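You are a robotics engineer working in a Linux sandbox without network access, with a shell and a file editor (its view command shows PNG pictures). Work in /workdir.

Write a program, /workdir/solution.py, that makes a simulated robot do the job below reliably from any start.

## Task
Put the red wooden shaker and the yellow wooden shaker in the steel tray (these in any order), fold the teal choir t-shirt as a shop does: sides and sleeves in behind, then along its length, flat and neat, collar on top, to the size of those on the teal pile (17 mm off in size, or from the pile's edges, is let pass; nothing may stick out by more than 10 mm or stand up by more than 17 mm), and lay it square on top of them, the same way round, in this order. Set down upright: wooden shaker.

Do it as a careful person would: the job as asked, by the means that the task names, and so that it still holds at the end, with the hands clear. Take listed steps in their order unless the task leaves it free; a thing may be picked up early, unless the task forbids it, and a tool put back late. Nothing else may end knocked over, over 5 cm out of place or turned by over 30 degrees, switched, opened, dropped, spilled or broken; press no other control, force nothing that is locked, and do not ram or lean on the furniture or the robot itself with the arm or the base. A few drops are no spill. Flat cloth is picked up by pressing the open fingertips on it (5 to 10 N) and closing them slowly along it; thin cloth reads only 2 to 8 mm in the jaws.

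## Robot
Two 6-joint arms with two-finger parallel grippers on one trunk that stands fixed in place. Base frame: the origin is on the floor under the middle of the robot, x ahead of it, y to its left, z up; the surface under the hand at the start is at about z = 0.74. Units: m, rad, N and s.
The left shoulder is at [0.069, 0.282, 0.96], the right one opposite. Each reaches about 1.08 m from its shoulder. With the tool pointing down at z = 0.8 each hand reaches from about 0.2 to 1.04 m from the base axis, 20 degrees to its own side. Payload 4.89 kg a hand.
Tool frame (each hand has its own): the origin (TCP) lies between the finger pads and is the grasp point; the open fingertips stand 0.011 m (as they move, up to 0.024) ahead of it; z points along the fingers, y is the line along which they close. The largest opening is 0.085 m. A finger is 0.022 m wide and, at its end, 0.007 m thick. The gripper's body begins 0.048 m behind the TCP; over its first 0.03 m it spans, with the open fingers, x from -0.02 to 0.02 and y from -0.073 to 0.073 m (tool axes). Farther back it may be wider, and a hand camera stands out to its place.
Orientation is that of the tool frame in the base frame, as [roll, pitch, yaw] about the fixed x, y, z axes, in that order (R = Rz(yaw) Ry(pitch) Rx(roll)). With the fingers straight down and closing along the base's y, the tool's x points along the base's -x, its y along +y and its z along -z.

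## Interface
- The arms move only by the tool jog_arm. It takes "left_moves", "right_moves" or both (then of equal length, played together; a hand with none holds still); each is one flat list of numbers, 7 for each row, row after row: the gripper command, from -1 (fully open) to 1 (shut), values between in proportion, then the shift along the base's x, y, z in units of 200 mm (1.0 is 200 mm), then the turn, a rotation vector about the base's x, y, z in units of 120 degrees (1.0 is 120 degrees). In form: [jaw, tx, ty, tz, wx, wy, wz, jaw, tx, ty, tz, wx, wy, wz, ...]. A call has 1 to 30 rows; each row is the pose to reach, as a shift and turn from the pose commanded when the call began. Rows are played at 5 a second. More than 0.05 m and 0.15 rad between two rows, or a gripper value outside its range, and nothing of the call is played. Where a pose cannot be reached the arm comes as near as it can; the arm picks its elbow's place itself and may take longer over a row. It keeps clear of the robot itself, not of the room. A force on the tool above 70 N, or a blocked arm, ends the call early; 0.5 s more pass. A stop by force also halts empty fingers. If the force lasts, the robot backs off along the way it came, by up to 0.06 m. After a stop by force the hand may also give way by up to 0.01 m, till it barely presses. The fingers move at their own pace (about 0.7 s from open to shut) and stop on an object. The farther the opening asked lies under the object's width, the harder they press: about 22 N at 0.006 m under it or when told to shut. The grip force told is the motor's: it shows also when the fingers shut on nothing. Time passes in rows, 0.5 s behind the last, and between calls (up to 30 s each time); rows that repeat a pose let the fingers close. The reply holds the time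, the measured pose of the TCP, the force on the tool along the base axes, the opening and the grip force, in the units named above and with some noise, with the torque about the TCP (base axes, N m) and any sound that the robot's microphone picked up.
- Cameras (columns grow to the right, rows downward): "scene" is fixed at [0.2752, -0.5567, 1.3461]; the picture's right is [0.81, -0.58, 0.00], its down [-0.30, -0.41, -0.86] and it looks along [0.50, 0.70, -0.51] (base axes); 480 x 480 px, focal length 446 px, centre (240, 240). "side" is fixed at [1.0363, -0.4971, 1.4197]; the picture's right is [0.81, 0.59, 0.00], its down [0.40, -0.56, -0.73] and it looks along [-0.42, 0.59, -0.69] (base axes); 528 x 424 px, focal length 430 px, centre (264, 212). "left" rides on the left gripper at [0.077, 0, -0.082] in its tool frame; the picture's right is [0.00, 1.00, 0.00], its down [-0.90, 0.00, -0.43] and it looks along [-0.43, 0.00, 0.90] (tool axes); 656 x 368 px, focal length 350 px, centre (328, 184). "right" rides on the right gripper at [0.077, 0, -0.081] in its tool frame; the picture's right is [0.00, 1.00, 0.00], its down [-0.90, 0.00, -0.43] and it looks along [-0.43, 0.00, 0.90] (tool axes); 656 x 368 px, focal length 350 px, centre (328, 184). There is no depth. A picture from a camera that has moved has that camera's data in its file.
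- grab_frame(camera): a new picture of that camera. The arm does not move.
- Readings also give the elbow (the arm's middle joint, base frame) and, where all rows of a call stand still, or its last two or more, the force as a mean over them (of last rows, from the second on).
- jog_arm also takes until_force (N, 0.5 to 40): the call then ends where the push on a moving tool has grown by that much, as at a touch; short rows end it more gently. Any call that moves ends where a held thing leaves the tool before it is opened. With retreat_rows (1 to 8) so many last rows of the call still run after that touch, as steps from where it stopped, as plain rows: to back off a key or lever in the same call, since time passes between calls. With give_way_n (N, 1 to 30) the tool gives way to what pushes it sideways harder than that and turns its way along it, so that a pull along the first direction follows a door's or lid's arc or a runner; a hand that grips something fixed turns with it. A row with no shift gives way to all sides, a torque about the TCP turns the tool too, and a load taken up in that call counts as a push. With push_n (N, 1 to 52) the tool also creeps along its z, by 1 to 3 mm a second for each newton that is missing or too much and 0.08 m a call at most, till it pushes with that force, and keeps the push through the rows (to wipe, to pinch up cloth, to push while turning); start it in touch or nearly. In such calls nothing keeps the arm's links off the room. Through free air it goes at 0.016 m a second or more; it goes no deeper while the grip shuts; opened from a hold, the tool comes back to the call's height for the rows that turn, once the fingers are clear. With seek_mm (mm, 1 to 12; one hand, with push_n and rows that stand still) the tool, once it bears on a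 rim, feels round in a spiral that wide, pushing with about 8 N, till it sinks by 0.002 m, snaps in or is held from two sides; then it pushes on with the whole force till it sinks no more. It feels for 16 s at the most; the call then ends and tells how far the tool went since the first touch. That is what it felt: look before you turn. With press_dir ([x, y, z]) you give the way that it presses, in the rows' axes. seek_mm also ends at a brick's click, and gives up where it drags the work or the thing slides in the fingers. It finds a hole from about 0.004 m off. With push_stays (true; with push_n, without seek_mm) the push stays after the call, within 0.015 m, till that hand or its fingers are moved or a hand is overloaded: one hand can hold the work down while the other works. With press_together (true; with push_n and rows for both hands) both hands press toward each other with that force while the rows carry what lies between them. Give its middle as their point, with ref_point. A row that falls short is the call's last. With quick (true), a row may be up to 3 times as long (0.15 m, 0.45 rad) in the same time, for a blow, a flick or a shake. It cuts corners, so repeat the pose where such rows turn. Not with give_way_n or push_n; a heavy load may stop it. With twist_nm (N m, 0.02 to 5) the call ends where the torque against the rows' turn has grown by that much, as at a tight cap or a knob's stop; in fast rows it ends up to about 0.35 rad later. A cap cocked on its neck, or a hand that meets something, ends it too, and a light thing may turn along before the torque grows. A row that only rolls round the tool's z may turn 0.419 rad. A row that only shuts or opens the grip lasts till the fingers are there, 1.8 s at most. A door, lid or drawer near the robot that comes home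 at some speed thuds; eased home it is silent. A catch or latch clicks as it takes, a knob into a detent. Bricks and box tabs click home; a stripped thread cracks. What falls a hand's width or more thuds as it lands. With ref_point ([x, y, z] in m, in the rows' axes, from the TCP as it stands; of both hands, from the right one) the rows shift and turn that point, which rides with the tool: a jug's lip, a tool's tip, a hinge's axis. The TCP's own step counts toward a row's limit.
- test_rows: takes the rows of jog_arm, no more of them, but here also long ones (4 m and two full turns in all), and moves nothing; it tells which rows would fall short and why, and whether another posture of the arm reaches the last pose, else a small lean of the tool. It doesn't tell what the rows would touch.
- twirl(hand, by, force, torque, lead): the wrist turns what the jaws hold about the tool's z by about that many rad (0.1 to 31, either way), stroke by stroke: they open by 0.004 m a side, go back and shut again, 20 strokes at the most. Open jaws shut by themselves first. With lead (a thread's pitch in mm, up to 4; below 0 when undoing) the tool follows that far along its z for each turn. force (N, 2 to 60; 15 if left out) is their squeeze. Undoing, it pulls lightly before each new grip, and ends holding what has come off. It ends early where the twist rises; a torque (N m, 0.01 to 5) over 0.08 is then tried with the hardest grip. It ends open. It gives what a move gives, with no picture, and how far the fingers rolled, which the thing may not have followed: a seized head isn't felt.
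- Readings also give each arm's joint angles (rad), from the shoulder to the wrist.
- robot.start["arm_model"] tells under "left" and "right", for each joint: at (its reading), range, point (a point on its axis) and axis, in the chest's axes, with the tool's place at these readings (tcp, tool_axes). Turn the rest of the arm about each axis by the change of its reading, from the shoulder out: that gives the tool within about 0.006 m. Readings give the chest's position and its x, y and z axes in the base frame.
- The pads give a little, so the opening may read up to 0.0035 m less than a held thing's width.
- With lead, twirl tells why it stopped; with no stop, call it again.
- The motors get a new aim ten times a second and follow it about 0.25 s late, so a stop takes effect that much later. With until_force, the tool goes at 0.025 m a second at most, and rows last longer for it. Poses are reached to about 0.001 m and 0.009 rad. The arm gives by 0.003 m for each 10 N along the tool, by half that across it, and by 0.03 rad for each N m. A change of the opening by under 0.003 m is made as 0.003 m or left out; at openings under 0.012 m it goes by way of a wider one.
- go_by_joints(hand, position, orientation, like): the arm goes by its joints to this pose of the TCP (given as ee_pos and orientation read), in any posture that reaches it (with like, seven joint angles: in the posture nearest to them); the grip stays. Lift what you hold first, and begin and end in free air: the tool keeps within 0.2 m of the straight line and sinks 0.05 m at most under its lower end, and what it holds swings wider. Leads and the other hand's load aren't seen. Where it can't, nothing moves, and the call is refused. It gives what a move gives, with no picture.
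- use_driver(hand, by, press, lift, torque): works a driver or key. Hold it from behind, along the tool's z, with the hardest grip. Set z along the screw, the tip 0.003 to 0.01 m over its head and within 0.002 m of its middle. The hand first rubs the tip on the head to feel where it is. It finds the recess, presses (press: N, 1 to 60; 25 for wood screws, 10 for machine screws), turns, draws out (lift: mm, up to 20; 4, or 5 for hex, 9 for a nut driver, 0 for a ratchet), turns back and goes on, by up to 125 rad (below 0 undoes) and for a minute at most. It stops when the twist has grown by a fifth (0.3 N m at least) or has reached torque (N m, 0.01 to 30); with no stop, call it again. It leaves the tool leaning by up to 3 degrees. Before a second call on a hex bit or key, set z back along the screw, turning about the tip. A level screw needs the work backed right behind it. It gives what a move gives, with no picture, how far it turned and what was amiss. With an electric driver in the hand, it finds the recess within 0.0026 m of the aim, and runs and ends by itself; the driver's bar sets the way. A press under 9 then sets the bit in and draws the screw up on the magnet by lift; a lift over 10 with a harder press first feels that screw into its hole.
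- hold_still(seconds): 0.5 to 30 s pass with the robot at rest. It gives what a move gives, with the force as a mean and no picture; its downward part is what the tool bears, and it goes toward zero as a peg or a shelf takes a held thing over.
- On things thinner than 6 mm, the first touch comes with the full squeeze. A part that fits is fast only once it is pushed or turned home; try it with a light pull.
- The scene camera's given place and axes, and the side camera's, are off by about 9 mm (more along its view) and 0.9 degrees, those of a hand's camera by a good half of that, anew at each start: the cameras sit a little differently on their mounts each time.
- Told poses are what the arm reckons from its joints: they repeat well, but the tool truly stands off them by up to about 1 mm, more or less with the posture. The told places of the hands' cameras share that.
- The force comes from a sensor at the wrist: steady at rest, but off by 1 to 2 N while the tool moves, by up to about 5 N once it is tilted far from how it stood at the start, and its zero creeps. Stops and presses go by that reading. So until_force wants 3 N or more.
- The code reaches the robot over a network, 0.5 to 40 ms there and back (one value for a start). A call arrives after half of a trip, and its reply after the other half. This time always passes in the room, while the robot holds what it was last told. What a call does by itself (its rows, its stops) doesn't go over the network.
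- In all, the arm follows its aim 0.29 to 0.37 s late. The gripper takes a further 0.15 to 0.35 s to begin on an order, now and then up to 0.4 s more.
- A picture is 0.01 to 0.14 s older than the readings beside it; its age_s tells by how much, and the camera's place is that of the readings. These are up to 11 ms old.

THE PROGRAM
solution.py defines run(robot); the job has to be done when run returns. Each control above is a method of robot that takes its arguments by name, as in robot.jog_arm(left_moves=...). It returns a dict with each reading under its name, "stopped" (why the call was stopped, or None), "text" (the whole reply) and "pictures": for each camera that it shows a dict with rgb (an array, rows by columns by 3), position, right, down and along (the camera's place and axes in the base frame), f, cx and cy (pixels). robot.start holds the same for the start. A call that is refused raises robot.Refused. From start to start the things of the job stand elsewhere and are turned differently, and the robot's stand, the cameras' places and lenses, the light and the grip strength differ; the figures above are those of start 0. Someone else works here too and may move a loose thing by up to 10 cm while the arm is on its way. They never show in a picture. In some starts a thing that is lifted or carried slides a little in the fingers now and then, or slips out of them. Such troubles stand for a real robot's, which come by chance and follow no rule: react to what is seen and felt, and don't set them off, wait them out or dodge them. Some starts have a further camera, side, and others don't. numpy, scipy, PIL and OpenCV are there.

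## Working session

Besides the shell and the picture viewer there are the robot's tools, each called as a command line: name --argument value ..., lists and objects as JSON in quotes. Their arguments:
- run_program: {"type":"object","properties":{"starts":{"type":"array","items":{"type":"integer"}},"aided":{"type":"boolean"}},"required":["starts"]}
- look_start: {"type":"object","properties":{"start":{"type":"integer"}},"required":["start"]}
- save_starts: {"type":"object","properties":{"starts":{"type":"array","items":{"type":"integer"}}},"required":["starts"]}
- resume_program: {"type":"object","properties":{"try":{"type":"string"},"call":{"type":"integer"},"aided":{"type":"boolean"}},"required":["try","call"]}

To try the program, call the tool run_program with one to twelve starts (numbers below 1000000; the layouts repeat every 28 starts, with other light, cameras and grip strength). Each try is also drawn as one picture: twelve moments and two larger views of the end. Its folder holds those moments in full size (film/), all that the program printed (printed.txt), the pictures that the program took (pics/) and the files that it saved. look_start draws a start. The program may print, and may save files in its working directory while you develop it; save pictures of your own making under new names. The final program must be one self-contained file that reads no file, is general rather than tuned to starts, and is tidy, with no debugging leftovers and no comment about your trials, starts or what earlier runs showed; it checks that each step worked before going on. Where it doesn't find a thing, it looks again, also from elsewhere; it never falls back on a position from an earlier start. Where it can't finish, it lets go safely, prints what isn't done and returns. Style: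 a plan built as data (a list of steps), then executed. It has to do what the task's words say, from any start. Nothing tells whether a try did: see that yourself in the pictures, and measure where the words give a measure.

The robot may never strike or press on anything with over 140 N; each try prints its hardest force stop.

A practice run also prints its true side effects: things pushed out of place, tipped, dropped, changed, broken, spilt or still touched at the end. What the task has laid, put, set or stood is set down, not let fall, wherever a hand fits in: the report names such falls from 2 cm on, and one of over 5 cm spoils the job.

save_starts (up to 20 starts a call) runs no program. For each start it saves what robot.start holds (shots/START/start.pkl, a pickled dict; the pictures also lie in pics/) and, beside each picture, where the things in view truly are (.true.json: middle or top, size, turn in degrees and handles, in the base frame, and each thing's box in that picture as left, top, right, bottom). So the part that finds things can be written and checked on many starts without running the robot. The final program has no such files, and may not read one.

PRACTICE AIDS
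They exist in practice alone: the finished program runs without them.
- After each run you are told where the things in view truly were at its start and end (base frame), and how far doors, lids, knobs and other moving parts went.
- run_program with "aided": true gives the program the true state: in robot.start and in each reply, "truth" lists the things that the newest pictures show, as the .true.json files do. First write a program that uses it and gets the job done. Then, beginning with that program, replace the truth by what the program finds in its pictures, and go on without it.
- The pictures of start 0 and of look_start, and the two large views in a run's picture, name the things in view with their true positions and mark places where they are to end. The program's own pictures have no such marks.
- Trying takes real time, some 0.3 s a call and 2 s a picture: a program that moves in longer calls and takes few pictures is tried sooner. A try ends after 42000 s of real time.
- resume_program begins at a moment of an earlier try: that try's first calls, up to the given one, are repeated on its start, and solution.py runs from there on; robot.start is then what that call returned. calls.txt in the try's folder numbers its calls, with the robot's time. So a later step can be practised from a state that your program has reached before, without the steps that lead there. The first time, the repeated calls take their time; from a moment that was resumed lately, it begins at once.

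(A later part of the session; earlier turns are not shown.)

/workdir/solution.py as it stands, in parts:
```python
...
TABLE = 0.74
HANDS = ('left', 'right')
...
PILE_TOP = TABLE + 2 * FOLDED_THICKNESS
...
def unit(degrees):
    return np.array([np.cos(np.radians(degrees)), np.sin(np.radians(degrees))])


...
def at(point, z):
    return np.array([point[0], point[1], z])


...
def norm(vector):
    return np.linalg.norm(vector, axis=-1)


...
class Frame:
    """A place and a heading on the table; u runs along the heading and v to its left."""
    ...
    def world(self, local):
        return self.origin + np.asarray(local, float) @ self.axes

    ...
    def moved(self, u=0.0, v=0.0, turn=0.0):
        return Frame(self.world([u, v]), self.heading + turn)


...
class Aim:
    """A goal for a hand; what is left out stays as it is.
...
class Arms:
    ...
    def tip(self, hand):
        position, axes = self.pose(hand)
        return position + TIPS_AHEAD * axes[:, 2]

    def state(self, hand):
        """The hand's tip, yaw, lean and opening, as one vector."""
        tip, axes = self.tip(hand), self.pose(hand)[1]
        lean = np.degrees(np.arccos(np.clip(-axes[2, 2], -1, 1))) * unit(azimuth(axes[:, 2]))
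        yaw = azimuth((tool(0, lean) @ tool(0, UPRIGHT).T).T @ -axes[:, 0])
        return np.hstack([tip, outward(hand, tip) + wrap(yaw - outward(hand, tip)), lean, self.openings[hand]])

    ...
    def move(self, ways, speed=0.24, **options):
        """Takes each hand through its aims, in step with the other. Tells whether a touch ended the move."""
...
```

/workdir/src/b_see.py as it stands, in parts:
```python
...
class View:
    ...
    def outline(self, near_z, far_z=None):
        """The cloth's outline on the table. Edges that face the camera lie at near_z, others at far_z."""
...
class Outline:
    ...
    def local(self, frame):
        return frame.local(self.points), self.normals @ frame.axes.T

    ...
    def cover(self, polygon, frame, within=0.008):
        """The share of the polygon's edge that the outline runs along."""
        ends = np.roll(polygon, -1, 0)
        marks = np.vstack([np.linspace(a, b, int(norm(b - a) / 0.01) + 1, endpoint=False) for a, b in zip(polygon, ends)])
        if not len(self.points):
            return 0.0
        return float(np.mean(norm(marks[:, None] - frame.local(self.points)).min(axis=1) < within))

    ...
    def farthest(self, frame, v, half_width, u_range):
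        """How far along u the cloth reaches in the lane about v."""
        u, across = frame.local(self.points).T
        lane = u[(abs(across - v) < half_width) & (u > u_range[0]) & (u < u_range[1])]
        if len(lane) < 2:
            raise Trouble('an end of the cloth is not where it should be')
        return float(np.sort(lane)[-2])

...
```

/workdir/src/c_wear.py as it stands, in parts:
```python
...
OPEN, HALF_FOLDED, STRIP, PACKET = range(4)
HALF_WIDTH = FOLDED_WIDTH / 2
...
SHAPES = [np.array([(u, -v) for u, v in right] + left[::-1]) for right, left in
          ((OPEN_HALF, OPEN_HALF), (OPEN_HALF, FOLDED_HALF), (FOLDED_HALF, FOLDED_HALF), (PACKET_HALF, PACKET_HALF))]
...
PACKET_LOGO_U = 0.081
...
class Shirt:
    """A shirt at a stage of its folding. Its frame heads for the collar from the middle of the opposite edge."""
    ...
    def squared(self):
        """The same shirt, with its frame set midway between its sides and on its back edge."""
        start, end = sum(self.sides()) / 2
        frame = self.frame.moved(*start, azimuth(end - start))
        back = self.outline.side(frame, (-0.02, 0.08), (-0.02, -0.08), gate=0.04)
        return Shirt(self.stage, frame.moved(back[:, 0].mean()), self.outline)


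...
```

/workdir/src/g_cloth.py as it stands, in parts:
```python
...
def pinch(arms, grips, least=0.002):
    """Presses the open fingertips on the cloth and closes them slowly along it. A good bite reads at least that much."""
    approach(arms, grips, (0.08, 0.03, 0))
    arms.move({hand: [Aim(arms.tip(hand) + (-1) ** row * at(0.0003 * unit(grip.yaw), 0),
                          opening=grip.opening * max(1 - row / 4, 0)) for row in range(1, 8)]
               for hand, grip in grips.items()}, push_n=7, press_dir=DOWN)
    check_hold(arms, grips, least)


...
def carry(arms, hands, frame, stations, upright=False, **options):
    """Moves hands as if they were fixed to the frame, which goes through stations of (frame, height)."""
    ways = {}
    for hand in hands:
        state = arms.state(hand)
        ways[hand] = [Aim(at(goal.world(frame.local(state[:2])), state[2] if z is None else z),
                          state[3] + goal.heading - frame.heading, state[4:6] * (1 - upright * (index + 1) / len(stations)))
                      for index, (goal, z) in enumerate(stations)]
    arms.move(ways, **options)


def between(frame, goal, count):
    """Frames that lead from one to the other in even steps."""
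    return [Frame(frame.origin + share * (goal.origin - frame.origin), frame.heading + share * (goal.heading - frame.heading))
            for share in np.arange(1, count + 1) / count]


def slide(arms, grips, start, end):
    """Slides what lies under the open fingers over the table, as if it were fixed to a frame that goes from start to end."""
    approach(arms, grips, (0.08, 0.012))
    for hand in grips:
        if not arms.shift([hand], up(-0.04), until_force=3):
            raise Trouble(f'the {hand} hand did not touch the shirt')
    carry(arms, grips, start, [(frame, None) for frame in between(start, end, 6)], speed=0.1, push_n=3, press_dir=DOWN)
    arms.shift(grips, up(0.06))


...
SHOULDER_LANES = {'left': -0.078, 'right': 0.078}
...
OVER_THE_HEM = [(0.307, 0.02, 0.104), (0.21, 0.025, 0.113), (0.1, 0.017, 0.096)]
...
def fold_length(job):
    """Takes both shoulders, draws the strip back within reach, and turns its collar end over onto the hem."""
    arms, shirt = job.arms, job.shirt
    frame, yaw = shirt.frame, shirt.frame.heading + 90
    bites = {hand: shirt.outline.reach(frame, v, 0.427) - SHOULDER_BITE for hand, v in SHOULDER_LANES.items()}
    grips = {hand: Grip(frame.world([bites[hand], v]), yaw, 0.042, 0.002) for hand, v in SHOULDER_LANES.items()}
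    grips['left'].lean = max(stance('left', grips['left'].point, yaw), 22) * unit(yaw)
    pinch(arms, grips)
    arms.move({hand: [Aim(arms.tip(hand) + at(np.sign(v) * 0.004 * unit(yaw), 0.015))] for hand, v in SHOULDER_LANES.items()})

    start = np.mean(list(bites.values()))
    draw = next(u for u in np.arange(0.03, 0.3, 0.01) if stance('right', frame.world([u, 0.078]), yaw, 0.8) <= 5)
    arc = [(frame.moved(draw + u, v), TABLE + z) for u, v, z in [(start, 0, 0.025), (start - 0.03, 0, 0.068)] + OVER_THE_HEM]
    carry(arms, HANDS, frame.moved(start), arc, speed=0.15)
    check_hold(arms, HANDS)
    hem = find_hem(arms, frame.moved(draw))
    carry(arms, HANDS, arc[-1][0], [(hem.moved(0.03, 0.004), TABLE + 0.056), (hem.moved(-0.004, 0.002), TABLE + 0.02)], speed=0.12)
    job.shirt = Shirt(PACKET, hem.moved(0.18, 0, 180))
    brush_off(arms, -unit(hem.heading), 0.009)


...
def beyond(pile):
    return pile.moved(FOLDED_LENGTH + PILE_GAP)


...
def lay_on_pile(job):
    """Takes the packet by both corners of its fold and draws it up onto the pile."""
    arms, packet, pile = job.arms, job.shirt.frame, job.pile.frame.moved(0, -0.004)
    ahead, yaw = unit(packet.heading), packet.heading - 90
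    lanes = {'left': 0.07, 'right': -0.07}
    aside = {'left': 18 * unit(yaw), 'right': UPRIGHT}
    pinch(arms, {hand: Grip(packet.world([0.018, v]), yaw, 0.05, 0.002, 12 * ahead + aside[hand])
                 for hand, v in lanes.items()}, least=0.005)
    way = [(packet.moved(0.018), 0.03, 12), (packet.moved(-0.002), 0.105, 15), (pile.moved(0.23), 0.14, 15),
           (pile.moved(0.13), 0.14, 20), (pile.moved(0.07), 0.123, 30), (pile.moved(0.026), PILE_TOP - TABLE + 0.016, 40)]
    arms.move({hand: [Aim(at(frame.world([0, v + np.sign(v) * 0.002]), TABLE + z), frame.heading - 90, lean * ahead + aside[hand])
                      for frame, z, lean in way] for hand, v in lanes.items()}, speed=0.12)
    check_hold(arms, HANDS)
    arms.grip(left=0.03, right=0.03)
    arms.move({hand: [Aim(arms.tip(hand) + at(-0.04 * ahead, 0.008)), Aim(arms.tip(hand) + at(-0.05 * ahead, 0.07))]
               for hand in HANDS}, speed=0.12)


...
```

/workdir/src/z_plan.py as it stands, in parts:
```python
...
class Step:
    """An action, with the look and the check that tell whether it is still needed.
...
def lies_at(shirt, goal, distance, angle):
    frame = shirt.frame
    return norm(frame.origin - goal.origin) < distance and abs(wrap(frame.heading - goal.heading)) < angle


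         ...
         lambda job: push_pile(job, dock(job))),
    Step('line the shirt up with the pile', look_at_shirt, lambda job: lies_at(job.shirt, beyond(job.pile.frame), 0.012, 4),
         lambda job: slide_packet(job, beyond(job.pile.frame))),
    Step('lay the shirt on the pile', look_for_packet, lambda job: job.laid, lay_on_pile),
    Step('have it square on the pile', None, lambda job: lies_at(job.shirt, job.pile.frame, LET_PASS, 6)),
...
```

```bash
cd /workdir; cat src/c_wear.py src/d_arms.py src/e_look.py
```

```text
# ---------------------------------------------------------------- the shirt and its pile

OPEN, HALF_FOLDED, STRIP, PACKET = range(4)
HALF_WIDTH = FOLDED_WIDTH / 2
FOLDED_HALF = [(0.0, HALF_WIDTH), (0.425, HALF_WIDTH)] + COLLAR
PACKET_HALF = [(0.0, HALF_WIDTH), (0.205, HALF_WIDTH), (0.217, 0.06)]
SHAPES = [np.array([(u, -v) for u, v in right] + left[::-1]) for right, left in
          ((OPEN_HALF, OPEN_HALF), (OPEN_HALF, FOLDED_HALF), (FOLDED_HALF, FOLDED_HALF), (PACKET_HALF, PACKET_HALF))]
EDGE_HEIGHTS = [(0.003, 0.003), (0.003, 0.004), (0.004, 0.006), (0.005, 0.012)]
PACKET_LOGO_U = 0.081


@dataclass
class Shirt:
    """A shirt at a stage of its folding. Its frame heads for the collar from the middle of the opposite edge."""
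    stage: int
    frame: Frame
    outline: Outline = None

    @property
    def middle(self):
        return self.frame.world(SHAPES[self.stage].min(axis=0) / 2 + SHAPES[self.stage].max(axis=0) / 2)

    @property
    def cover(self):
        return self.outline.cover(SHAPES[self.stage], self.frame, 0.012 if self.stage == PACKET else 0.008)

    def spot(self, u, v):
        """Where a point of the shirt lies, going by the edges next to it."""
        nearby = self.outline.around(self.frame.world([u, v]), 0.07)
        return nearby.fit(SHAPES[self.stage], self.frame, gates=(0.02, 0.012, 0.008)).world([u, v])

    def sides(self):
        """The v of its right and its left fold, each at both ends."""
        end = SHAPES[self.stage][1, 0] - 0.03
        right = self.outline.side(self.frame, (0.02, -HALF_WIDTH), (end, -HALF_WIDTH))
        left = self.outline.side(self.frame, (end, HALF_WIDTH), (0.02, HALF_WIDTH))
        return right, left[::-1]

    def size(self):
        right, left = self.sides()
        length = self.outline.farthest(self.frame, 0, HALF_WIDTH, SHAPES[self.stage][:, 0].max() + np.array([-0.05, 0.04]))
        return length, float(np.mean(left[:, 1] - right[:, 1]))

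    def squared(self):
        """The same shirt, with its frame set midway between its sides and on its back edge."""
        start, end = sum(self.sides()) / 2
        frame = self.frame.moved(*start, azimuth(end - start))
        back = self.outline.side(frame, (-0.02, 0.08), (-0.02, -0.08), gate=0.04)
        return Shirt(self.stage, frame.moved(back[:, 0].mean()), self.outline)


def printed_frames(view, z):
    """For each logo with lettering next to it, a frame on the logo that heads for the collar."""
    letters = view.ground(np.argwhere(view.lettering)[:, ::-1], z)
    for logo in view.logo_places(z):
        near = letters[abs(norm(letters - logo) - 0.066) < 0.024]
        if len(near) > 30:
            yield Frame(logo, azimuth(logo - near.mean(axis=0)))


def find_shirt(view, stages, near, within=0.2):
    """The shirt that lies about there on the table, at the stage that fits best, or None."""
    fits = []
    for stage in stages:
        outline, shape = view.outline(*(TABLE + np.array(EDGE_HEIGHTS[stage]))), SHAPES[stage]
        if stage in (OPEN, PACKET):
            guesses = [frame.moved(-PACKET_LOGO_U if stage == PACKET else -LOGO_U)
                       for frame in printed_frames(view, TABLE + (0.024 if stage == PACKET else 0.004))]
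        else:
            guesses = [Frame(near, heading).moved(*-Shirt(stage, Frame(np.zeros(2), 0)).middle) for heading in range(-180, 0, 30)]
        fits += [Shirt(stage, outline.fit(shape, guess), outline) for guess in guesses]
    best = max((fit for fit in fits if norm(fit.middle - near) < within), key=lambda fit: fit.cover, default=None)
    if best is None or best.cover < 0.45:
        return None
    return best.squared() if best.stage >= STRIP else best


def find_pile(view, near):
    """The top shirt of the pile that stands about there, or None."""
    outline = view.outline(TABLE + 0.011, TABLE + 0.026)
    for logo in printed_frames(view, PILE_TOP):
        pile = Shirt(PACKET, outline.fit(SHAPES[PACKET], logo.moved(-PACKET_LOGO_U)), outline)
        if norm(logo.origin - near) < 0.2 and pile.cover > 0.7:
            return Shirt(PACKET, Frame(logo.origin, pile.squared().frame.heading).moved(-PACKET_LOGO_U, -0.003), outline)
    return None


def find_stack(view, near):
    """The pile that stands about there with the shirt on top, or None."""
    outline = view.outline(TABLE + 0.011, PILE_TOP + 0.003)
    for logo in printed_frames(view, PILE_TOP + FOLDED_THICKNESS):
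        stack = Shirt(PACKET, outline.fit(SHAPES[PACKET], logo.moved(-PACKET_LOGO_U)), outline)
        if norm(logo.origin - near) < 0.2 and stack.cover > 0.55:
            return stack.squared()
    return None


def calibrate(views, shirt):
    """The camera's mount error and the shirt's frame that make all views of the open shirt agree."""
    edges = [view.cloth_edge()[0] for view in views]
    normals = np.vstack([view.outline(TABLE + 0.003).normals for view in views]) @ shirt.axes.T
    spread = np.array([0.005] * 3 + [0.01] * 3 + [0.05, 0.05, 10])

    def seen(guess):
        for view in views:
            view.remount(guess[:6])
        points = np.vstack([view.ground(edge, TABLE + 0.003) for view, edge in zip(views, edges)])
        return shirt.moved(*guess[6:]).local(points)

    guess = np.zeros(9)
    for gate in (0.03, 0.03, 0.02, 0.012, 0.008, 0.006, 0.006):
        points = seen(guess)
        gap, distance, outward = edge_gaps(SHAPES[OPEN], points, normals)
        weight = np.clip(1 - (distance / gate) ** 2, 0, 1) / 0.004
        slopes = np.column_stack([np.sum((seen(guess + 0.01 * step) - points) * outward, axis=1) / 0.01
                                  for step in np.diag(spread)]) * weight[:, None]
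        guess -= spread * np.linalg.solve(slopes.T @ slopes + np.eye(9), slopes.T @ (gap * weight) + guess / spread)
    seen(guess)
    return guess[:6], shirt.moved(*guess[6:])


# ---------------------------------------------------------------- arms

TIPS_AHEAD = 0.024
WIDE_OPEN, SHUT = 0.085, 0.0
ARM_BASES = {'left': np.array([0.06, 0.42, 0.96]), 'right': np.array([0.06, -0.42, 0.96])}
LONGEST_STRETCH = 0.803
UPRIGHT = np.zeros(2)
DOWN = [0, 0, -1]


@dataclass
class Aim:
    """A goal for a hand; what is left out stays as it is.

    The tip is where the shut fingers end. The lean is in degrees and points the way that the fingers do.
    """
    tip: np.ndarray = None
    yaw: float = None
    lean: np.ndarray = None
    opening: float = None

    def after(self, state):
        parts = zip((self.tip, self.yaw, self.lean, self.opening), np.split(state, [3, 4, 6]))
        return np.hstack([old if new is None else new for new, old in parts]).astype(float)


def tool(yaw, lean):
    """The tool's axes: fingers down and turned by the yaw, then leaned."""
    leaned = Rotation.from_rotvec(np.radians([lean[1], -lean[0], 0])) * Rotation.from_rotvec([0, 0, np.radians(yaw)])
    return leaned.as_matrix() @ np.diag([-1.0, 1.0, -1.0])


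def outward(hand, point):
    return azimuth(np.asarray(point)[:2] - ARM_BASES[hand][:2])


def stretch(hand, tip, yaw, lean):
    """How far the wrist is from the shoulder when the hand is there."""
    side, along = (1 if hand == 'right' else -1), tool(yaw, lean)[:, 2]
    wrist = tip - (TIPS_AHEAD + 0.242) * along - ARM_BASES[hand]
    swing = azimuth(wrist) - side * np.degrees(np.arcsin(min(1, 0.134 / norm(wrist[:2]))))
    across = at(unit(swing + 90), 0)
    link = np.cross(along, across)
    return norm(wrist - 0.1 * link / norm(link) - side * 0.134 * across)


def reaching(hand, state):
    """The TCP's position and axes for a state, with the tool leaned outward as far as the arm needs."""
    tip, yaw, lean = state[:3], state[3], state[4:6]
    way = unit(outward(hand, tip))
    if stretch(hand, tip, yaw, lean) > LONGEST_STRETCH:
        if stretch(hand, tip, yaw, lean + 45 * way) > LONGEST_STRETCH:
            raise Trouble(f'the {hand} hand cannot reach {tip.round(2)}')
        lean = lean + way * brentq(lambda more: stretch(hand, tip, yaw, lean + more * way) - LONGEST_STRETCH, 0, 45)
    axes = tool(yaw, lean)
    return tip - TIPS_AHEAD * axes[:, 2], axes


def step_between(pose, other):
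    return other[0] - pose[0], Rotation.from_matrix(other[1] @ pose[1].T).as_rotvec()


class Arms:
    """Moves the hands through aims, and takes pictures with their cameras."""

    def __init__(self, robot):
        self.robot = robot
        self.reading = robot.start
        self.openings = {hand: min(self.width(hand), WIDE_OPEN) for hand in HANDS}
        self.mounts = {hand: np.zeros(6) for hand in HANDS}

    def width(self, hand):
        return self.reading[f'{hand}_width']

    def pose(self, hand):
        return (np.array(self.reading[f'{hand}_ee_pos']),
                Rotation.from_euler('xyz', self.reading[f'{hand}_orientation']).as_matrix())

    def tip(self, hand):
        position, axes = self.pose(hand)
        return position + TIPS_AHEAD * axes[:, 2]

    def state(self, hand):
        """The hand's tip, yaw, lean and opening, as one vector."""
        tip, axes = self.tip(hand), self.pose(hand)[1]
        lean = np.degrees(np.arccos(np.clip(-axes[2, 2], -1, 1))) * unit(azimuth(axes[:, 2]))
        yaw = azimuth((tool(0, lean) @ tool(0, UPRIGHT).T).T @ -axes[:, 0])
        return np.hstack([tip, outward(hand, tip) + wrap(yaw - outward(hand, tip)), lean, self.openings[hand]])

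    def look(self, hand):
        picture = self.robot.grab_frame(camera=hand)['pictures'][hand]
        return View(picture, self.pose(hand), self.width(hand), self.mounts[hand])

    def move(self, ways, speed=0.24, **options):
        """Takes each hand through its aims, in step with the other. Tells whether a touch ended the move."""
        states = {hand: self.state(hand) for hand in ways}
        tracks = {hand: [] for hand in ways}
        for index in range(max(len(way) for way in ways.values())):
            goals = {hand: way[min(index, len(way) - 1)].after(states[hand]) for hand, way in ways.items()}
            for hand, rows in self._leg(states, goals, speed).items():
                tracks[hand] += rows
            states = goals
        calls = np.array_split(np.arange(len(rows := next(iter(tracks.values())))), -(-len(rows) // 30))
        return any(self._play({hand: [track[i] for i in call] for hand, track in tracks.items()}, options)
                   for call in calls)

    def grip(self, **openings):
        self.move({hand: [Aim(opening=opening)] for hand, opening in openings.items()})

    def shift(self, hands, offset, **options):
        return self.move({hand: [Aim(self.tip(hand) + offset)] for hand in hands}, **options)

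    @staticmethod
    def _leg(states, goals, speed):
        """The fewest rows that lead from the states to the goals within the speed and the rows' limits."""
        count = 1
        while True:
            shares = np.linspace(0, 1, count + 1)[:, None]
            path = {hand: states[hand] + shares * (goals[hand] - states[hand]) for hand in states}
            poses = {hand: [reaching(hand, state) for state in path[hand]] for hand in states}
            steps = [step_between(*pair) for line in poses.values() for pair in zip(line, line[1:])]
            excess = max(max(norm(shift) * 5 / speed, norm(turn) / 0.135) for shift, turn in steps)
            if excess < 1.001:
                return {hand: list(zip(poses[hand], path[hand][:, 6]))[1:] for hand in states}
            count = max(count + 1, int(count * excess))

    def _play(self, tracks, options):
        moves = {}
        for hand, track in tracks.items():
            rows = [(1 - 2 * opening / WIDE_OPEN, *step_between(self.pose(hand), pose)) for pose, opening in track]
            moves[f'{hand}_moves'] = [float(value) for jaw, shift, turn in rows for value in
                                      (np.clip(jaw, -1, 1), *(shift / 0.2), *(turn / np.radians(120)))]
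            self.openings[hand] = track[-1][1]
        try:
            self.reading = self.robot.jog_arm(**moves, **options)
        except self.robot.Refused as refusal:
            raise Trouble(f'a move was refused: {refusal}')
        stopped = self.reading['stopped']
        if stopped and 'until_force' in options and 'as was asked' in stopped:
            return True
        if stopped:
            raise Trouble(stopped)
        for hand, track in tracks.items():
            if norm(step_between(self.pose(hand), track[-1][0])[0][:2 if 'push_n' in options else 3]) > 0.012:
                raise Trouble(f'the {hand} hand fell short of its aim')
        return False


# ---------------------------------------------------------------- looking around

@dataclass
class Job:
    """The arms, and what is known of the scene."""
    arms: Arms
    table_edge: float = None
    shirt: Shirt = None
    shirt_side: float = None
    pile: Shirt = None
    pile_home: Frame = None
    tray: Frame = None
    shakers: dict = None
    laid: bool = False


def vantage(point, height, yaw=0.0):
    """An aim that puts the camera at that height over the table, with the point well inside its picture."""
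    tip = np.asarray(point)[:2] - (0.45 * height - 0.077) * unit(yaw)
    return Aim(at(tip, TABLE + height - 0.106), yaw, UPRIGHT, WIDE_OPEN)


def vantages(point, height, yaw=0.0):
    """A vantage of the point, then further ones around it."""
    offsets = [(0, 0, 0), (0, -0.08, -25), (0, 0.08, 25), (-0.1, 0, 0), (0.08, 0, 0), (0, -0.18, 0), (0, 0.18, 0)]
    return [vantage(np.asarray(point)[:2] + (x, y), height, yaw + turn) for x, y, turn in offsets]


def search(arms, hand, aims, find, what):
    """Looks from one aim after the other till the thing is found."""
    for aim in aims:
        try:
            arms.move({hand: [aim]})
            found = find(arms.look(hand))
        except Trouble:
            continue
        if found is not None:
            return found
    raise Trouble(f'{what} was not found')


def park(arms, hand):
    """Draws a hand up and back to its own side, out of the other's way."""
    place = np.array([0.55, 0.36, 0.98] if hand == 'left' else [0.58, -0.64, 0.98])
    if norm(arms.tip(hand) - place) > 0.02:
        arms.move({hand: [Aim(at(arms.tip(hand), max(arms.tip(hand)[2], 0.88))), Aim(place, 0, UPRIGHT)]})


def tune_camera(job, hand):
    """Finds the open shirt, and tunes the hand's camera on its outline."""
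    arms, views = job.arms, []

    def sight(view):
        views.append(view)
        return find_shirt(view, [OPEN], middle, 0.4)

    middle = job.shirt.frame.world([0.15, 0]) if job.shirt else np.array([0.76, -0.23])
    shirt = search(arms, hand, vantages(middle, 0.47 if hand == 'right' else 0.4), sight, 'the shirt')
    arms.move({hand: [vantage(shirt.frame.world([0.2, -0.02]), 0.31, -80)]})
    arms.mounts[hand], frame = calibrate([views[-1], arms.look(hand)], shirt.frame)
    job.shirt = Shirt(OPEN, frame)
    return views[-1]


def look_at_shirt(job):
    stage, middle = job.shirt.stage, job.shirt.middle
    yaw = wrap(job.shirt.frame.heading + 90, 180) if stage in (HALF_FOLDED, STRIP) else 0
    height, ahead = [(0.47, -0.05), (0.46, 0), (0.4, 0.045), (0.33, -0.015)][stage]
    park(job.arms, 'left')
    job.shirt = search(job.arms, 'right', vantages(middle + ahead * unit(yaw), height, yaw),
                       lambda view: find_shirt(view, range(max(stage - 1, 0), stage + 1), middle), 'the shirt')


def sight_pile(job):
    middle = job.pile.middle if job.pile else job.shirt.frame.world([0.22, -0.43])
    find = find_stack if job.laid else find_pile
    return search(job.arms, 'right', vantages(middle - (0.04, 0), 0.38), lambda view: find(view, middle), 'the pile')


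def look_at_pile(job):
    job.pile = sight_pile(job)


def survey(job):
    arms = job.arms
    park(arms, 'left')
    job.table_edge = find_table_edge(tune_camera(job, 'right')) or search(
        arms, 'right', vantages(job.shirt.frame.origin, 0.35), find_table_edge, "the table's edge")
    look_at_pile(job)
    job.pile_home = job.pile.frame
    park(arms, 'right')
    tune_camera(job, 'left')
    job.shirt_side = job.shirt.frame.world(SHAPES[OPEN][-1])[1]
```

```bash
cd /workdir; cat src/f_shakers.py; cat dev/fin.py; cat dev/load.py; ls runs/029_start56 runs/029_start56/pics | head -80
```

```text
# ---------------------------------------------------------------- the shakers

SHAKER_COLOURS = ('red', 'yellow')
SHAKER_TOP = TRAY_FLOOR + SHAKER_HEIGHT
TRAY_SLOTS = rectangle(0.05, 0.05)


def outside_of(tray, points):
    """How far points lie outside of the tray's rim; below zero within it."""
    beyond = abs(tray.local(points)) - (TRAY_LENGTH / 2, TRAY_WIDTH / 2)
    return np.where(beyond.max(axis=-1) > 0, norm(np.maximum(beyond, 0)), beyond.max(axis=-1))


def stands_in(tray, shaker):
    return shaker.axis is None and outside_of(tray, shaker.place) < -0.008


def look_closely(arms, colour, shaker):
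    return search(arms, 'left', vantages(shaker.place, 0.24), lambda view: find_shaker(view, colour),
                  f'the {colour} shaker')


def look_at_shakers(job):
    """Looks for the tray and for both shakers."""
    arms, found = job.arms, {}
    middle = np.array([job.table_edge + 0.17, job.shirt_side + 0.17])

    def aims():
        yield vantage(middle, 0.42)
        if found.get('tray'):
            yield from vantages(found['tray'].origin, 0.28)[:3]
        yield from vantages(middle, 0.42)[1:]

    def gather(view):
        found['tray'] = found.get('tray') or find_tray(view)
        for colour in SHAKER_COLOURS:
            shaker = found.get(colour) or find_shaker(view, colour)
            on_table = shaker and shaker.place[0] > job.table_edge and shaker.place[1] < middle[1] + 0.3
            found[colour] = shaker if on_table else None
        return found if all(found.values()) else None

    search(arms, 'left', aims(), gather, 'the tray or a shaker')
    job.tray = found.pop('tray')
    job.shakers = {colour: shaker if shaker.axis is None and outside_of(job.tray, shaker.place) > 0.03
                   else look_closely(arms, colour, shaker) for colour, shaker in found.items()}


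def shakers_in_tray(job):
    return all(stands_in(job.tray, shaker) for shaker in job.shakers.values())


def stance(hand, point, yaw, top=TABLE + 0.035):
    """The least lean along the yaw with which the hand reaches the point, from the table up to top."""
    for lean in range(0, 36):
        if all(stretch(hand, at(point, z), yaw, lean * unit(yaw)) <= LONGEST_STRETCH for z in (TABLE, top)):
            return lean
    return np.inf


def roomiest_yaw(job, shaker, other):
    """The yaw at which the open fingers have most room between the tray's wall and the other shaker."""
    ahead = outward('left', shaker.place)
    turns = range(0, 180, 15) if shaker.axis is None else (shaker.axis - ahead, shaker.axis - ahead + 90)
    side = np.sign(outside_of(job.tray, shaker.place))

    def merit(turn):
        fingers = shaker.place + np.outer([-0.045, 0.045], unit(ahead + turn + 90))
        room = min(*(side * outside_of(job.tray, fingers)), *(norm(fingers - other.place) - 0.04), 0.02)
        return room - (1e-5 * abs(turn) if shaker.axis is None else 0.008 * abs(np.sin(np.radians(ahead + turn - shaker.axis))))

    return ahead + max((wrap(turn, 180) for turn in turns), key=merit)


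def take_shaker(arms, colour, shaker, yaw, lean):
    """Closes the left hand round a shaker after a last look from just above. Gives the tip's offset from it."""
    along = tool(yaw, lean * unit(yaw))[:, 2]
    offset = up(TABLE + (0.038 if shaker.axis is None else SHAKER_RADIUS + 0.004)) + TIPS_AHEAD * along
    for _ in range(3):
        arms.move({'left': [Aim(at(shaker.place, 0) + offset - 0.09 * along, yaw, lean * unit(yaw), WIDE_OPEN)]})
        seen = find_shaker(arms.look('left'), colour)
        if seen is None or (seen.axis is None) != (shaker.axis is None):
            break
        shift, shaker.place = norm(seen.place - shaker.place), seen.place
        if shift < 0.012:
            tip = at(shaker.place, 0) + offset
            arms.move({'left': [Aim(tip - 0.07 * along, opening=0.076)]})
            if arms.move({'left': [Aim(tip)]}, until_force=6):
                raise Trouble(f'something is in the way of the grip on the {colour} shaker')
            arms.grip(left=SHUT)
            if arms.width('left') < SHAKER_RADIUS:
                break
            if not any(-0.004 < arms.width('left') - size < 0.0015 for size in (2 * SHAKER_RADIUS, SHAKER_HEIGHT)):
                raise Trouble(f'the fingers hold more than the {colour} shaker')
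            return offset
    raise Trouble(f'the {colour} shaker is not where it was')


def has_slid(before, after, colour):
    """Whether the held shaker hangs lower in the later picture."""
    middle = int(before.middle[0])
    was, now = (view.paint(colour)[120:-3, middle - 20:middle + 21].mean(axis=1) for view in (before, after))
    return min(range(80), key=lambda rows: abs(was[rows:] - now[:len(now) - rows]).mean()) > 7


def set_down(arms, tip):
    """Lowers the left hand till what it holds touches. Tells whether it did so at about the tip's height."""
    touched = arms.move({'left': [Aim(tip - up(0.012))]}, until_force=4)
    return touched and arms.tip('left')[2] < tip[2] + 0.018


def release_shaker(arms):
    arms.grip(left=min(arms.width('left') + 0.014, WIDE_OPEN))
    arms.move({'left': [Aim(arms.tip('left') + up(0.08))]}, speed=0.15)


def move_shaker(job, colour, other, place, floor, new_yaw):
    """Takes a shaker to a place, on its feet if it stood and else on its side along the new yaw.

    It travels just clear of what is in its way. If it slides in the fingers, or finds no footing, it goes back.
    """
    arms, shaker = job.arms, job.shakers[colour]
    yaw = roomiest_yaw(job, shaker, other)
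    if shaker.axis is not None:
        new_yaw += wrap(yaw - shaker.axis, 180)
    lean = min(stance('left', place, new_yaw, top=0.85), 30)
    offset = take_shaker(arms, colour, shaker, yaw, lean)
    held = arms.look('left')
    start, end = arms.tip('left'), at(place + norm(offset[:2]) * unit(new_yaw), offset[2] + floor - TABLE)
    way = np.linspace(start, end, 30)[:, :2]
    obstacle = SHAKER_TOP if norm(way - other.place).min() < 0.058 else TRAY_RIM
    z = offset[2] + obstacle + 0.015 - TABLE
    before_rim = way[max(np.argmax(outside_of(job.tray, way) < 0.035) - 1, 0)]
    arms.move({'left': [Aim(at(start, z)), Aim(at(before_rim, z), new_yaw, lean * unit(new_yaw))]}, speed=0.12)
    if shaker.axis is not None or not has_slid(held, arms.look('left'), colour):
        arms.move({'left': [Aim(at(end, z))]}, speed=0.12)
        if set_down(arms, end):
            return release_shaker(arms)
    arms.move({'left': [Aim(at(arms.tip('left'), z)), Aim(at(start, z), yaw, lean * unit(yaw))]}, speed=0.12)
    set_down(arms, start)
    release_shaker(arms)
    raise Trouble(f'the {colour} shaker was put back')


def stand_up(job, colour, other):
    """Lays a fallen shaker on a free spot, takes it there from a slant, and tips it onto its end."""
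    arms, yaw = job.arms, 45
    spot = np.array([job.table_edge + 0.11, job.tray.origin[1] + 0.13])
    move_shaker(job, colour, other, spot, TABLE, yaw)
    shaker = look_closely(arms, colour, Shaker(spot))
    if shaker.axis is None:
        return
    yaw += wrap(shaker.axis - yaw, 180)
    take_shaker(arms, colour, shaker, yaw, -55)
    end = at(shaker.place, TABLE + SHAKER_HEIGHT / 2) + TIPS_AHEAD * tool(yaw, 35 * unit(yaw))[:, 2]
    arms.move({'left': [Aim(arms.tip('left') + up(0.025)), Aim(end + up(0.02), yaw, 35 * unit(yaw))]}, speed=0.12)
    set_down(arms, end)
    release_shaker(arms)


def put_shaker_in_tray(job):
    """Deals with the next shaker: standing ones go first, and of those the one nearest to the tray."""
    tray = job.tray
    colour, other = sorted(job.shakers, key=lambda colour: (
        stands_in(tray, job.shakers[colour]), job.shakers[colour].axis is not None,
        norm(job.shakers[colour].place - tray.origin)))
    other = job.shakers[other]
    if job.shakers[colour].axis is not None:
        return stand_up(job, colour, other)
    slot = max(tray.world(TRAY_SLOTS), key=lambda slot: norm(slot - other.place))
    ahead = outward('left', slot)
    move_shaker(job, colour, other, slot, TRAY_FLOOR, ahead + wrap(tray.heading - ahead, 90))
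# final stacks: fin.py RUN [view 0..2|dock] [cols] [starts]
exec(open('/workdir/dev/load.py').read())
run=sys.argv[1]; which=sys.argv[2] if len(sys.argv)>2 else '0'; cols=int(sys.argv[3]) if len(sys.argv)>3 else 4; N=1600//cols; ims=[]
only=sys.argv[4].split(',') if len(sys.argv)>4 else None
for d in sorted(glob.glob(f'/workdir/runs/{run}_start*'),key=lambda d:int(d.split('start')[-1])):
    s=d.split('start')[-1]
    if only and s not in only: continue
    fs=[f for f in sorted(glob.glob(d+'/pics/*.png')) if not os.path.basename(f).startswith('000')]
    R=list(map(json.loads,open(d+'/views.txt'))); L=list(zip(fs[-len(R):],R))
    tops=[i for i,(f,r) in enumerate(L) if 'look_at_top' in r['by']]
    if len(tops)<3: continue
    f,r=L[tops[0] if which=='dock' else tops[-3+int(which)]]; p=loadpic(f); v=View(p,[np.array(x) for x in r['pose']],r['w'],np.array(r['mount']))
    t=tr(r,'teal choir t-shirt')[0]; P=sorted(tr(r,'folded teal t-shirt'),key=lambda t:-t['centre'][2]); F=Frame(np.array(P[0]['centre'][:2]),P[0]['yaw']+90)
    z=.797; h=.15; res=2*h/N; V,U=np.meshgrid(h-res*np.arange(N),h-res*np.arange(N)); W=F.world(np.stack([U,V],-1))
    im=cv2.remap(p['rgb'],v.pixels(np.dstack([W,np.full((N,N),z)])).astype('f4'),None,cv2.INTER_CUBIC)[...,::-1].copy()
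    im=cv2.convertScaleAbs(im,alpha=125/np.median(im[...,1][im[...,1]>0]))
    cv2.polylines(im,[((h-rectangle(0.229,0.189)[:,::-1])/res).astype(np.int32)],True,(255,255,255),1)
    C=F.local(t['corners'])
    for c in C: cv2.circle(im,tuple(((h-c[::-1])/res).astype(int)),2,(0,0,255),-1)
    cv2.putText(im,f"{s} top {1000*(t['top_z']-.782):.0f}",(4,14),0,0.5,(0,255,255))
    ims.append(im)
    print(s,'top %.0f'%(1000*(t['top_z']-.782)),'u %.0f %.0f'%(1000*(C[:,0].min()+.1145),1000*(C[:,0].max()-.1145)),'v %.0f %.0f'%(1000*(C[:,1].min()+.0945),1000*(C[:,1].max()-.0945)),'neck',(1000*F.local(t['neck'])).round(),'lower',(1000*F.local(P[1]['centre'])).round() if len(P)>1 else '')
while len(ims)%cols: ims.append(np.zeros_like(ims[0]))
cv2.imwrite('/workdir/dev/m.png',np.vstack([np.hstack(ims[i:i+cols]) for i in range(0,len(ims),cols)]))
import glob,sys,pickle,json,os,numpy as np,cv2
sys.path.insert(0,'/workdir/dev')
src=''.join(open(f).read() for f in sorted(glob.glob('/workdir/src/*.py')))
exec(compile(src,'src','exec'),globals())
from lay import survey as survey_data, layout
def mk(v,mount=np.zeros(6),opening=0.085): return View(v['pic'],v['pose'],opening,mount)
def tframe(t):
    c=np.array(t['own_corners'])[:,:2]; o=(c[0]+c[1])/2
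    return Frame(o,azimuth(c[3]+c[2]-c[0]-c[1])*0.5+0.5*(azimuth(c[3]-c[2])-90))
def mounts():
    f='/workdir/dev/mounts.pkl'
    if not os.path.exists(f):
        M={}
        for s in range(28):
            S=survey_data(s); V=[mk(S[k]) for k in ('shirt','cal2')]; M[s]=calibrate(V,find_flat_shirt(V[0]))[0]
        pickle.dump(M,open(f,'wb'))
    return pickle.load(open(f,'rb'))
from outl import loadpic
def views(run, by=''):
    """yields (tag, view, record) of a logged run"""
    for d in sorted(glob.glob(f'/workdir/runs/{run}*')):
        if not os.path.exists(d+'/views.txt'): continue
        fs=[f for f in sorted(glob.glob(d+'/pics/*.png')) if not os.path.basename(f).startswith('000')]
        for f,l in zip(fs,open(d+'/views.txt')):
            r=json.loads(l)
            if by in r['by']:
                r['file']=f
                yield os.path.basename(d)+':'+os.path.basename(f)[:3], View(loadpic(f),[np.array(x) for x in r['pose']],r['w'],np.array(r['mount'])), r
def tr(r,name): return [t for t in r['truth'] if t['name']==name]
runs/029_start56:
calls.txt
film
film.png
log.txt
pics
printed.txt
solution.py
views.txt

runs/029_start56/pics:
000_left.json
000_left.png
000_right.json
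000_right.png
000_scene.json
000_scene.png
000_side.json
000_side.png
003_right.json
003_right.png
006_right.json
006_right.png
008_right.json
008_right.png
012_left.json
012_left.png
014_left.json
014_left.png
017_left.json
017_left.png
019_left.json
019_left.png
024_left.json
024_left.png
026_left.json
026_left.png
034_left.json
034_left.png
036_left.json
036_left.png
039_left.json
039_left.png
044_left.json
044_left.png
046_left.json
046_left.png
054_left.json
054_left.png
056_left.json
056_left.png
059_left.json
059_left.png
063_right.json
063_right.png
082_right.json
082_right.png
084_right.json
084_right.png
095_right.json
095_right.png
097_right.json
097_right.png
107_right.json
107_right.png
109_right.json
109_right.png
115_left.json
115_left.png
116_right.json
116_right.png
123_right.json
123_right.png
125_right.json
125_right.png
132_right.json
132_right.png
134_right.json
134_right.png
142_right.json
```

```bash
cd /workdir; awk 'length>120 {print FILENAME": "FNR": "length}' src/*.py
```

```text
src/b_see.py: 172: 122
src/c_wear.py: 44: 123
src/c_wear.py: 73: 130
src/c_wear.py: 87: 121
src/f_shakers.py: 71: 128
src/g_cloth.py: 28: 121
src/g_cloth.py: 48: 124
src/g_cloth.py: 55: 126
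src/g_cloth.py: 60: 125
src/g_cloth.py: 156: 126
src/g_cloth.py: 160: 125
src/g_cloth.py: 164: 131
src/g_cloth.py: 235: 122
src/g_cloth.py: 236: 130
src/z_plan.py: 42: 124
```

```bash
cd /workdir; cp -r src src_bak4; python - <<'E'
import re
def sub(f,a,b):
    s=open(f).read(); assert s.count(a)==1,(f,a); open(f,'w').write(s.replace(a,b))
sub('src/b_see.py',"""        marks = np.vstack([np.linspace(a, b, int(norm(b - a) / 0.01) + 1, endpoint=False) for a, b in zip(polygon, ends)])
""","""        marks = np.vstack([np.linspace(a, b, int(norm(b - a) / 0.01) + 1, endpoint=False)
                           for a, b in zip(polygon, ends)])
""")
sub('src/c_wear.py',"""        length = self.outline.farthest(self.frame, 0, HALF_WIDTH, SHAPES[self.stage][:, 0].max() + np.array([-0.05, 0.04]))
""","""        usual = SHAPES[self.stage][:, 0].max()
        length = self.outline.farthest(self.frame, 0, HALF_WIDTH, (usual - 0.05, usual + 0.04))
""")
sub('src/c_wear.py',"""            guesses = [Frame(near, heading).moved(*-Shirt(stage, Frame(np.zeros(2), 0)).middle) for heading in range(-180, 0, 30)]
""","""            to_hem = -Shirt(stage, Frame(np.zeros(2), 0)).middle
            guesses = [Frame(near, heading).moved(*to_hem) for heading in range(-180, 0, 30)]
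""")
sub('src/c_wear.py',"""            return Shirt(PACKET, Frame(logo.origin, pile.squared().frame.heading).moved(-PACKET_LOGO_U, -0.003), outline)
""","""            frame = Frame(logo.origin, pile.squared().frame.heading)
            return Shirt(PACKET, frame.moved(-PACKET_LOGO_U, -0.003), outline)
""")
sub('src/f_shakers.py',"""        return room - (1e-5 * abs(turn) if shaker.axis is None else 0.008 * abs(np.sin(np.radians(ahead + turn - shaker.axis))))
""","""        if shaker.axis is None:
            return room - 1e-5 * abs(turn)
        return room - 0.008 * abs(np.sin(np.radians(ahead + turn - shaker.axis)))
""")
g='src/g_cloth.py'
sub(g,'''    """Presses the open fingertips on the cloth and closes them slowly along it. A good bite reads at least that much."""''',
'''    """Presses the open fingertips on the cloth and closes them slowly along it. A good bite reads least or more."""''')
sub(g,"""        ways[hand] = [Aim(at(goal.world(frame.local(state[:2])), state[2] if z is None else z),
                          state[3] + goal.heading - frame.heading, state[4:6] * (1 - upright * (index + 1) / len(stations)))
""","""        ways[hand] = [Aim(at(goal.world(frame.local(state[:2])), state[2] if z is None else z),
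                          state[3] + goal.heading - frame.heading,
                          state[4:6] * (1 - upright * (index + 1) / len(stations)))
""")
sub(g,"""    return [Frame(frame.origin + share * (goal.origin - frame.origin), frame.heading + share * (goal.heading - frame.heading))
            for share in np.arange(1, count + 1) / count]
""","""    shift, turn = goal.origin - frame.origin, goal.heading - frame.heading
    return [Frame(frame.origin + share * shift, frame.heading + share * turn)
            for share in np.arange(1, count + 1) / count]
""")
sub(g,'''    """Slides what lies under the open fingers over the table, as if it were fixed to a frame that goes from start to end."""''',
'''    """Slides what lies under the open fingers over the table, as if fixed to a frame that goes from start to end."""''')
sub(g,"""    arms.move({hand: [Aim(arms.tip(hand) + at(np.sign(v) * 0.004 * unit(yaw), 0.015))] for hand, v in SHOULDER_LANES.items()})
""","""    arms.move({hand: [Aim(arms.tip(hand) + at(np.sign(v) * 0.004 * unit(yaw), 0.015))]
               for hand, v in SHOULDER_LANES.items()})
""")
sub(g,"""    arc = [(frame.moved(draw + u, v), TABLE + z) for u, v, z in [(start, 0, 0.025), (start - 0.03, 0, 0.068)] + OVER_THE_HEM]
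""","""    arc = [(frame.moved(draw + u, v), TABLE + z)
           for u, v, z in [(start, 0, 0.025), (start - 0.03, 0, 0.068)] + OVER_THE_HEM]
""")
sub(g,"""    carry(arms, HANDS, arc[-1][0], [(hem.moved(0.03, 0.004), TABLE + 0.056), (hem.moved(-0.004, 0.002), TABLE + 0.02)], speed=0.12)
""","""    landing = [(hem.moved(0.03, 0.002), TABLE + 0.056), (hem.moved(-0.004), TABLE + 0.02)]
    carry(arms, HANDS, arc[-1][0], landing, speed=0.12)
""")
sub(g,"""           (pile.moved(0.13), 0.14, 20), (pile.moved(0.07), 0.123, 30), (pile.moved(0.026), PILE_TOP - TABLE + 0.016, 40)]
    arms.move({hand: [Aim(at(frame.world([0, v + np.sign(v) * 0.002]), TABLE + z), frame.heading - 90, lean * ahead + aside[hand])
                      for frame, z, lean in way] for hand, v in lanes.items()}, speed=0.12)
""","""           (pile.moved(0.13), 0.14, 20), (pile.moved(0.07), 0.123, 30),
           (pile.moved(0.026), PILE_TOP - TABLE + 0.016, 40)]
    arms.move({hand: [Aim(at(frame.world([0, v + np.sign(v) * 0.002]), TABLE + z), frame.heading - 90,
                          lean * ahead + aside[hand])
                      for frame, z, lean in way] for hand, v in lanes.items()}, speed=0.12)
""")
sub('src/z_plan.py',"""    Step('line the shirt up with the pile', look_at_shirt, lambda job: lies_at(job.shirt, beyond(job.pile.frame), 0.012, 4),
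         lambda job""","""    Step('line the shirt up with the pile', look_at_shirt,
         lambda job: lies_at(job.shirt, beyond(job.pile.frame), 0.012, 4),
         lambda job""")
E
cat src/*.py > solution.py; awk 'length>120 {print FILENAME": "FNR": "length}' solution.py; timeout 500 python dev/mock.py 2>&1 | tail -30
```

```text
13 The job is done.
   calls 102 t 205
14 The job is done.
   calls 104 t 212
15 The job is done.
   calls 104 t 210
16 The job is done.
   calls 104 t 208
17 The job is done.
   calls 104 t 212
18 The job is done.
   calls 104 t 210
19 The job is done.
   calls 102 t 201
20 The job is done.
   calls 102 t 207
21 The job is done.
   calls 104 t 211
22 The job is done.
   calls 104 t 208
23 The job is done.
   calls 104 t 210
24 The job is done.
   calls 104 t 210
25 The job is done.
   calls 104 t 212
26 The job is done.
   calls 104 t 212
27 The job is done.
   calls 104 t 213
```

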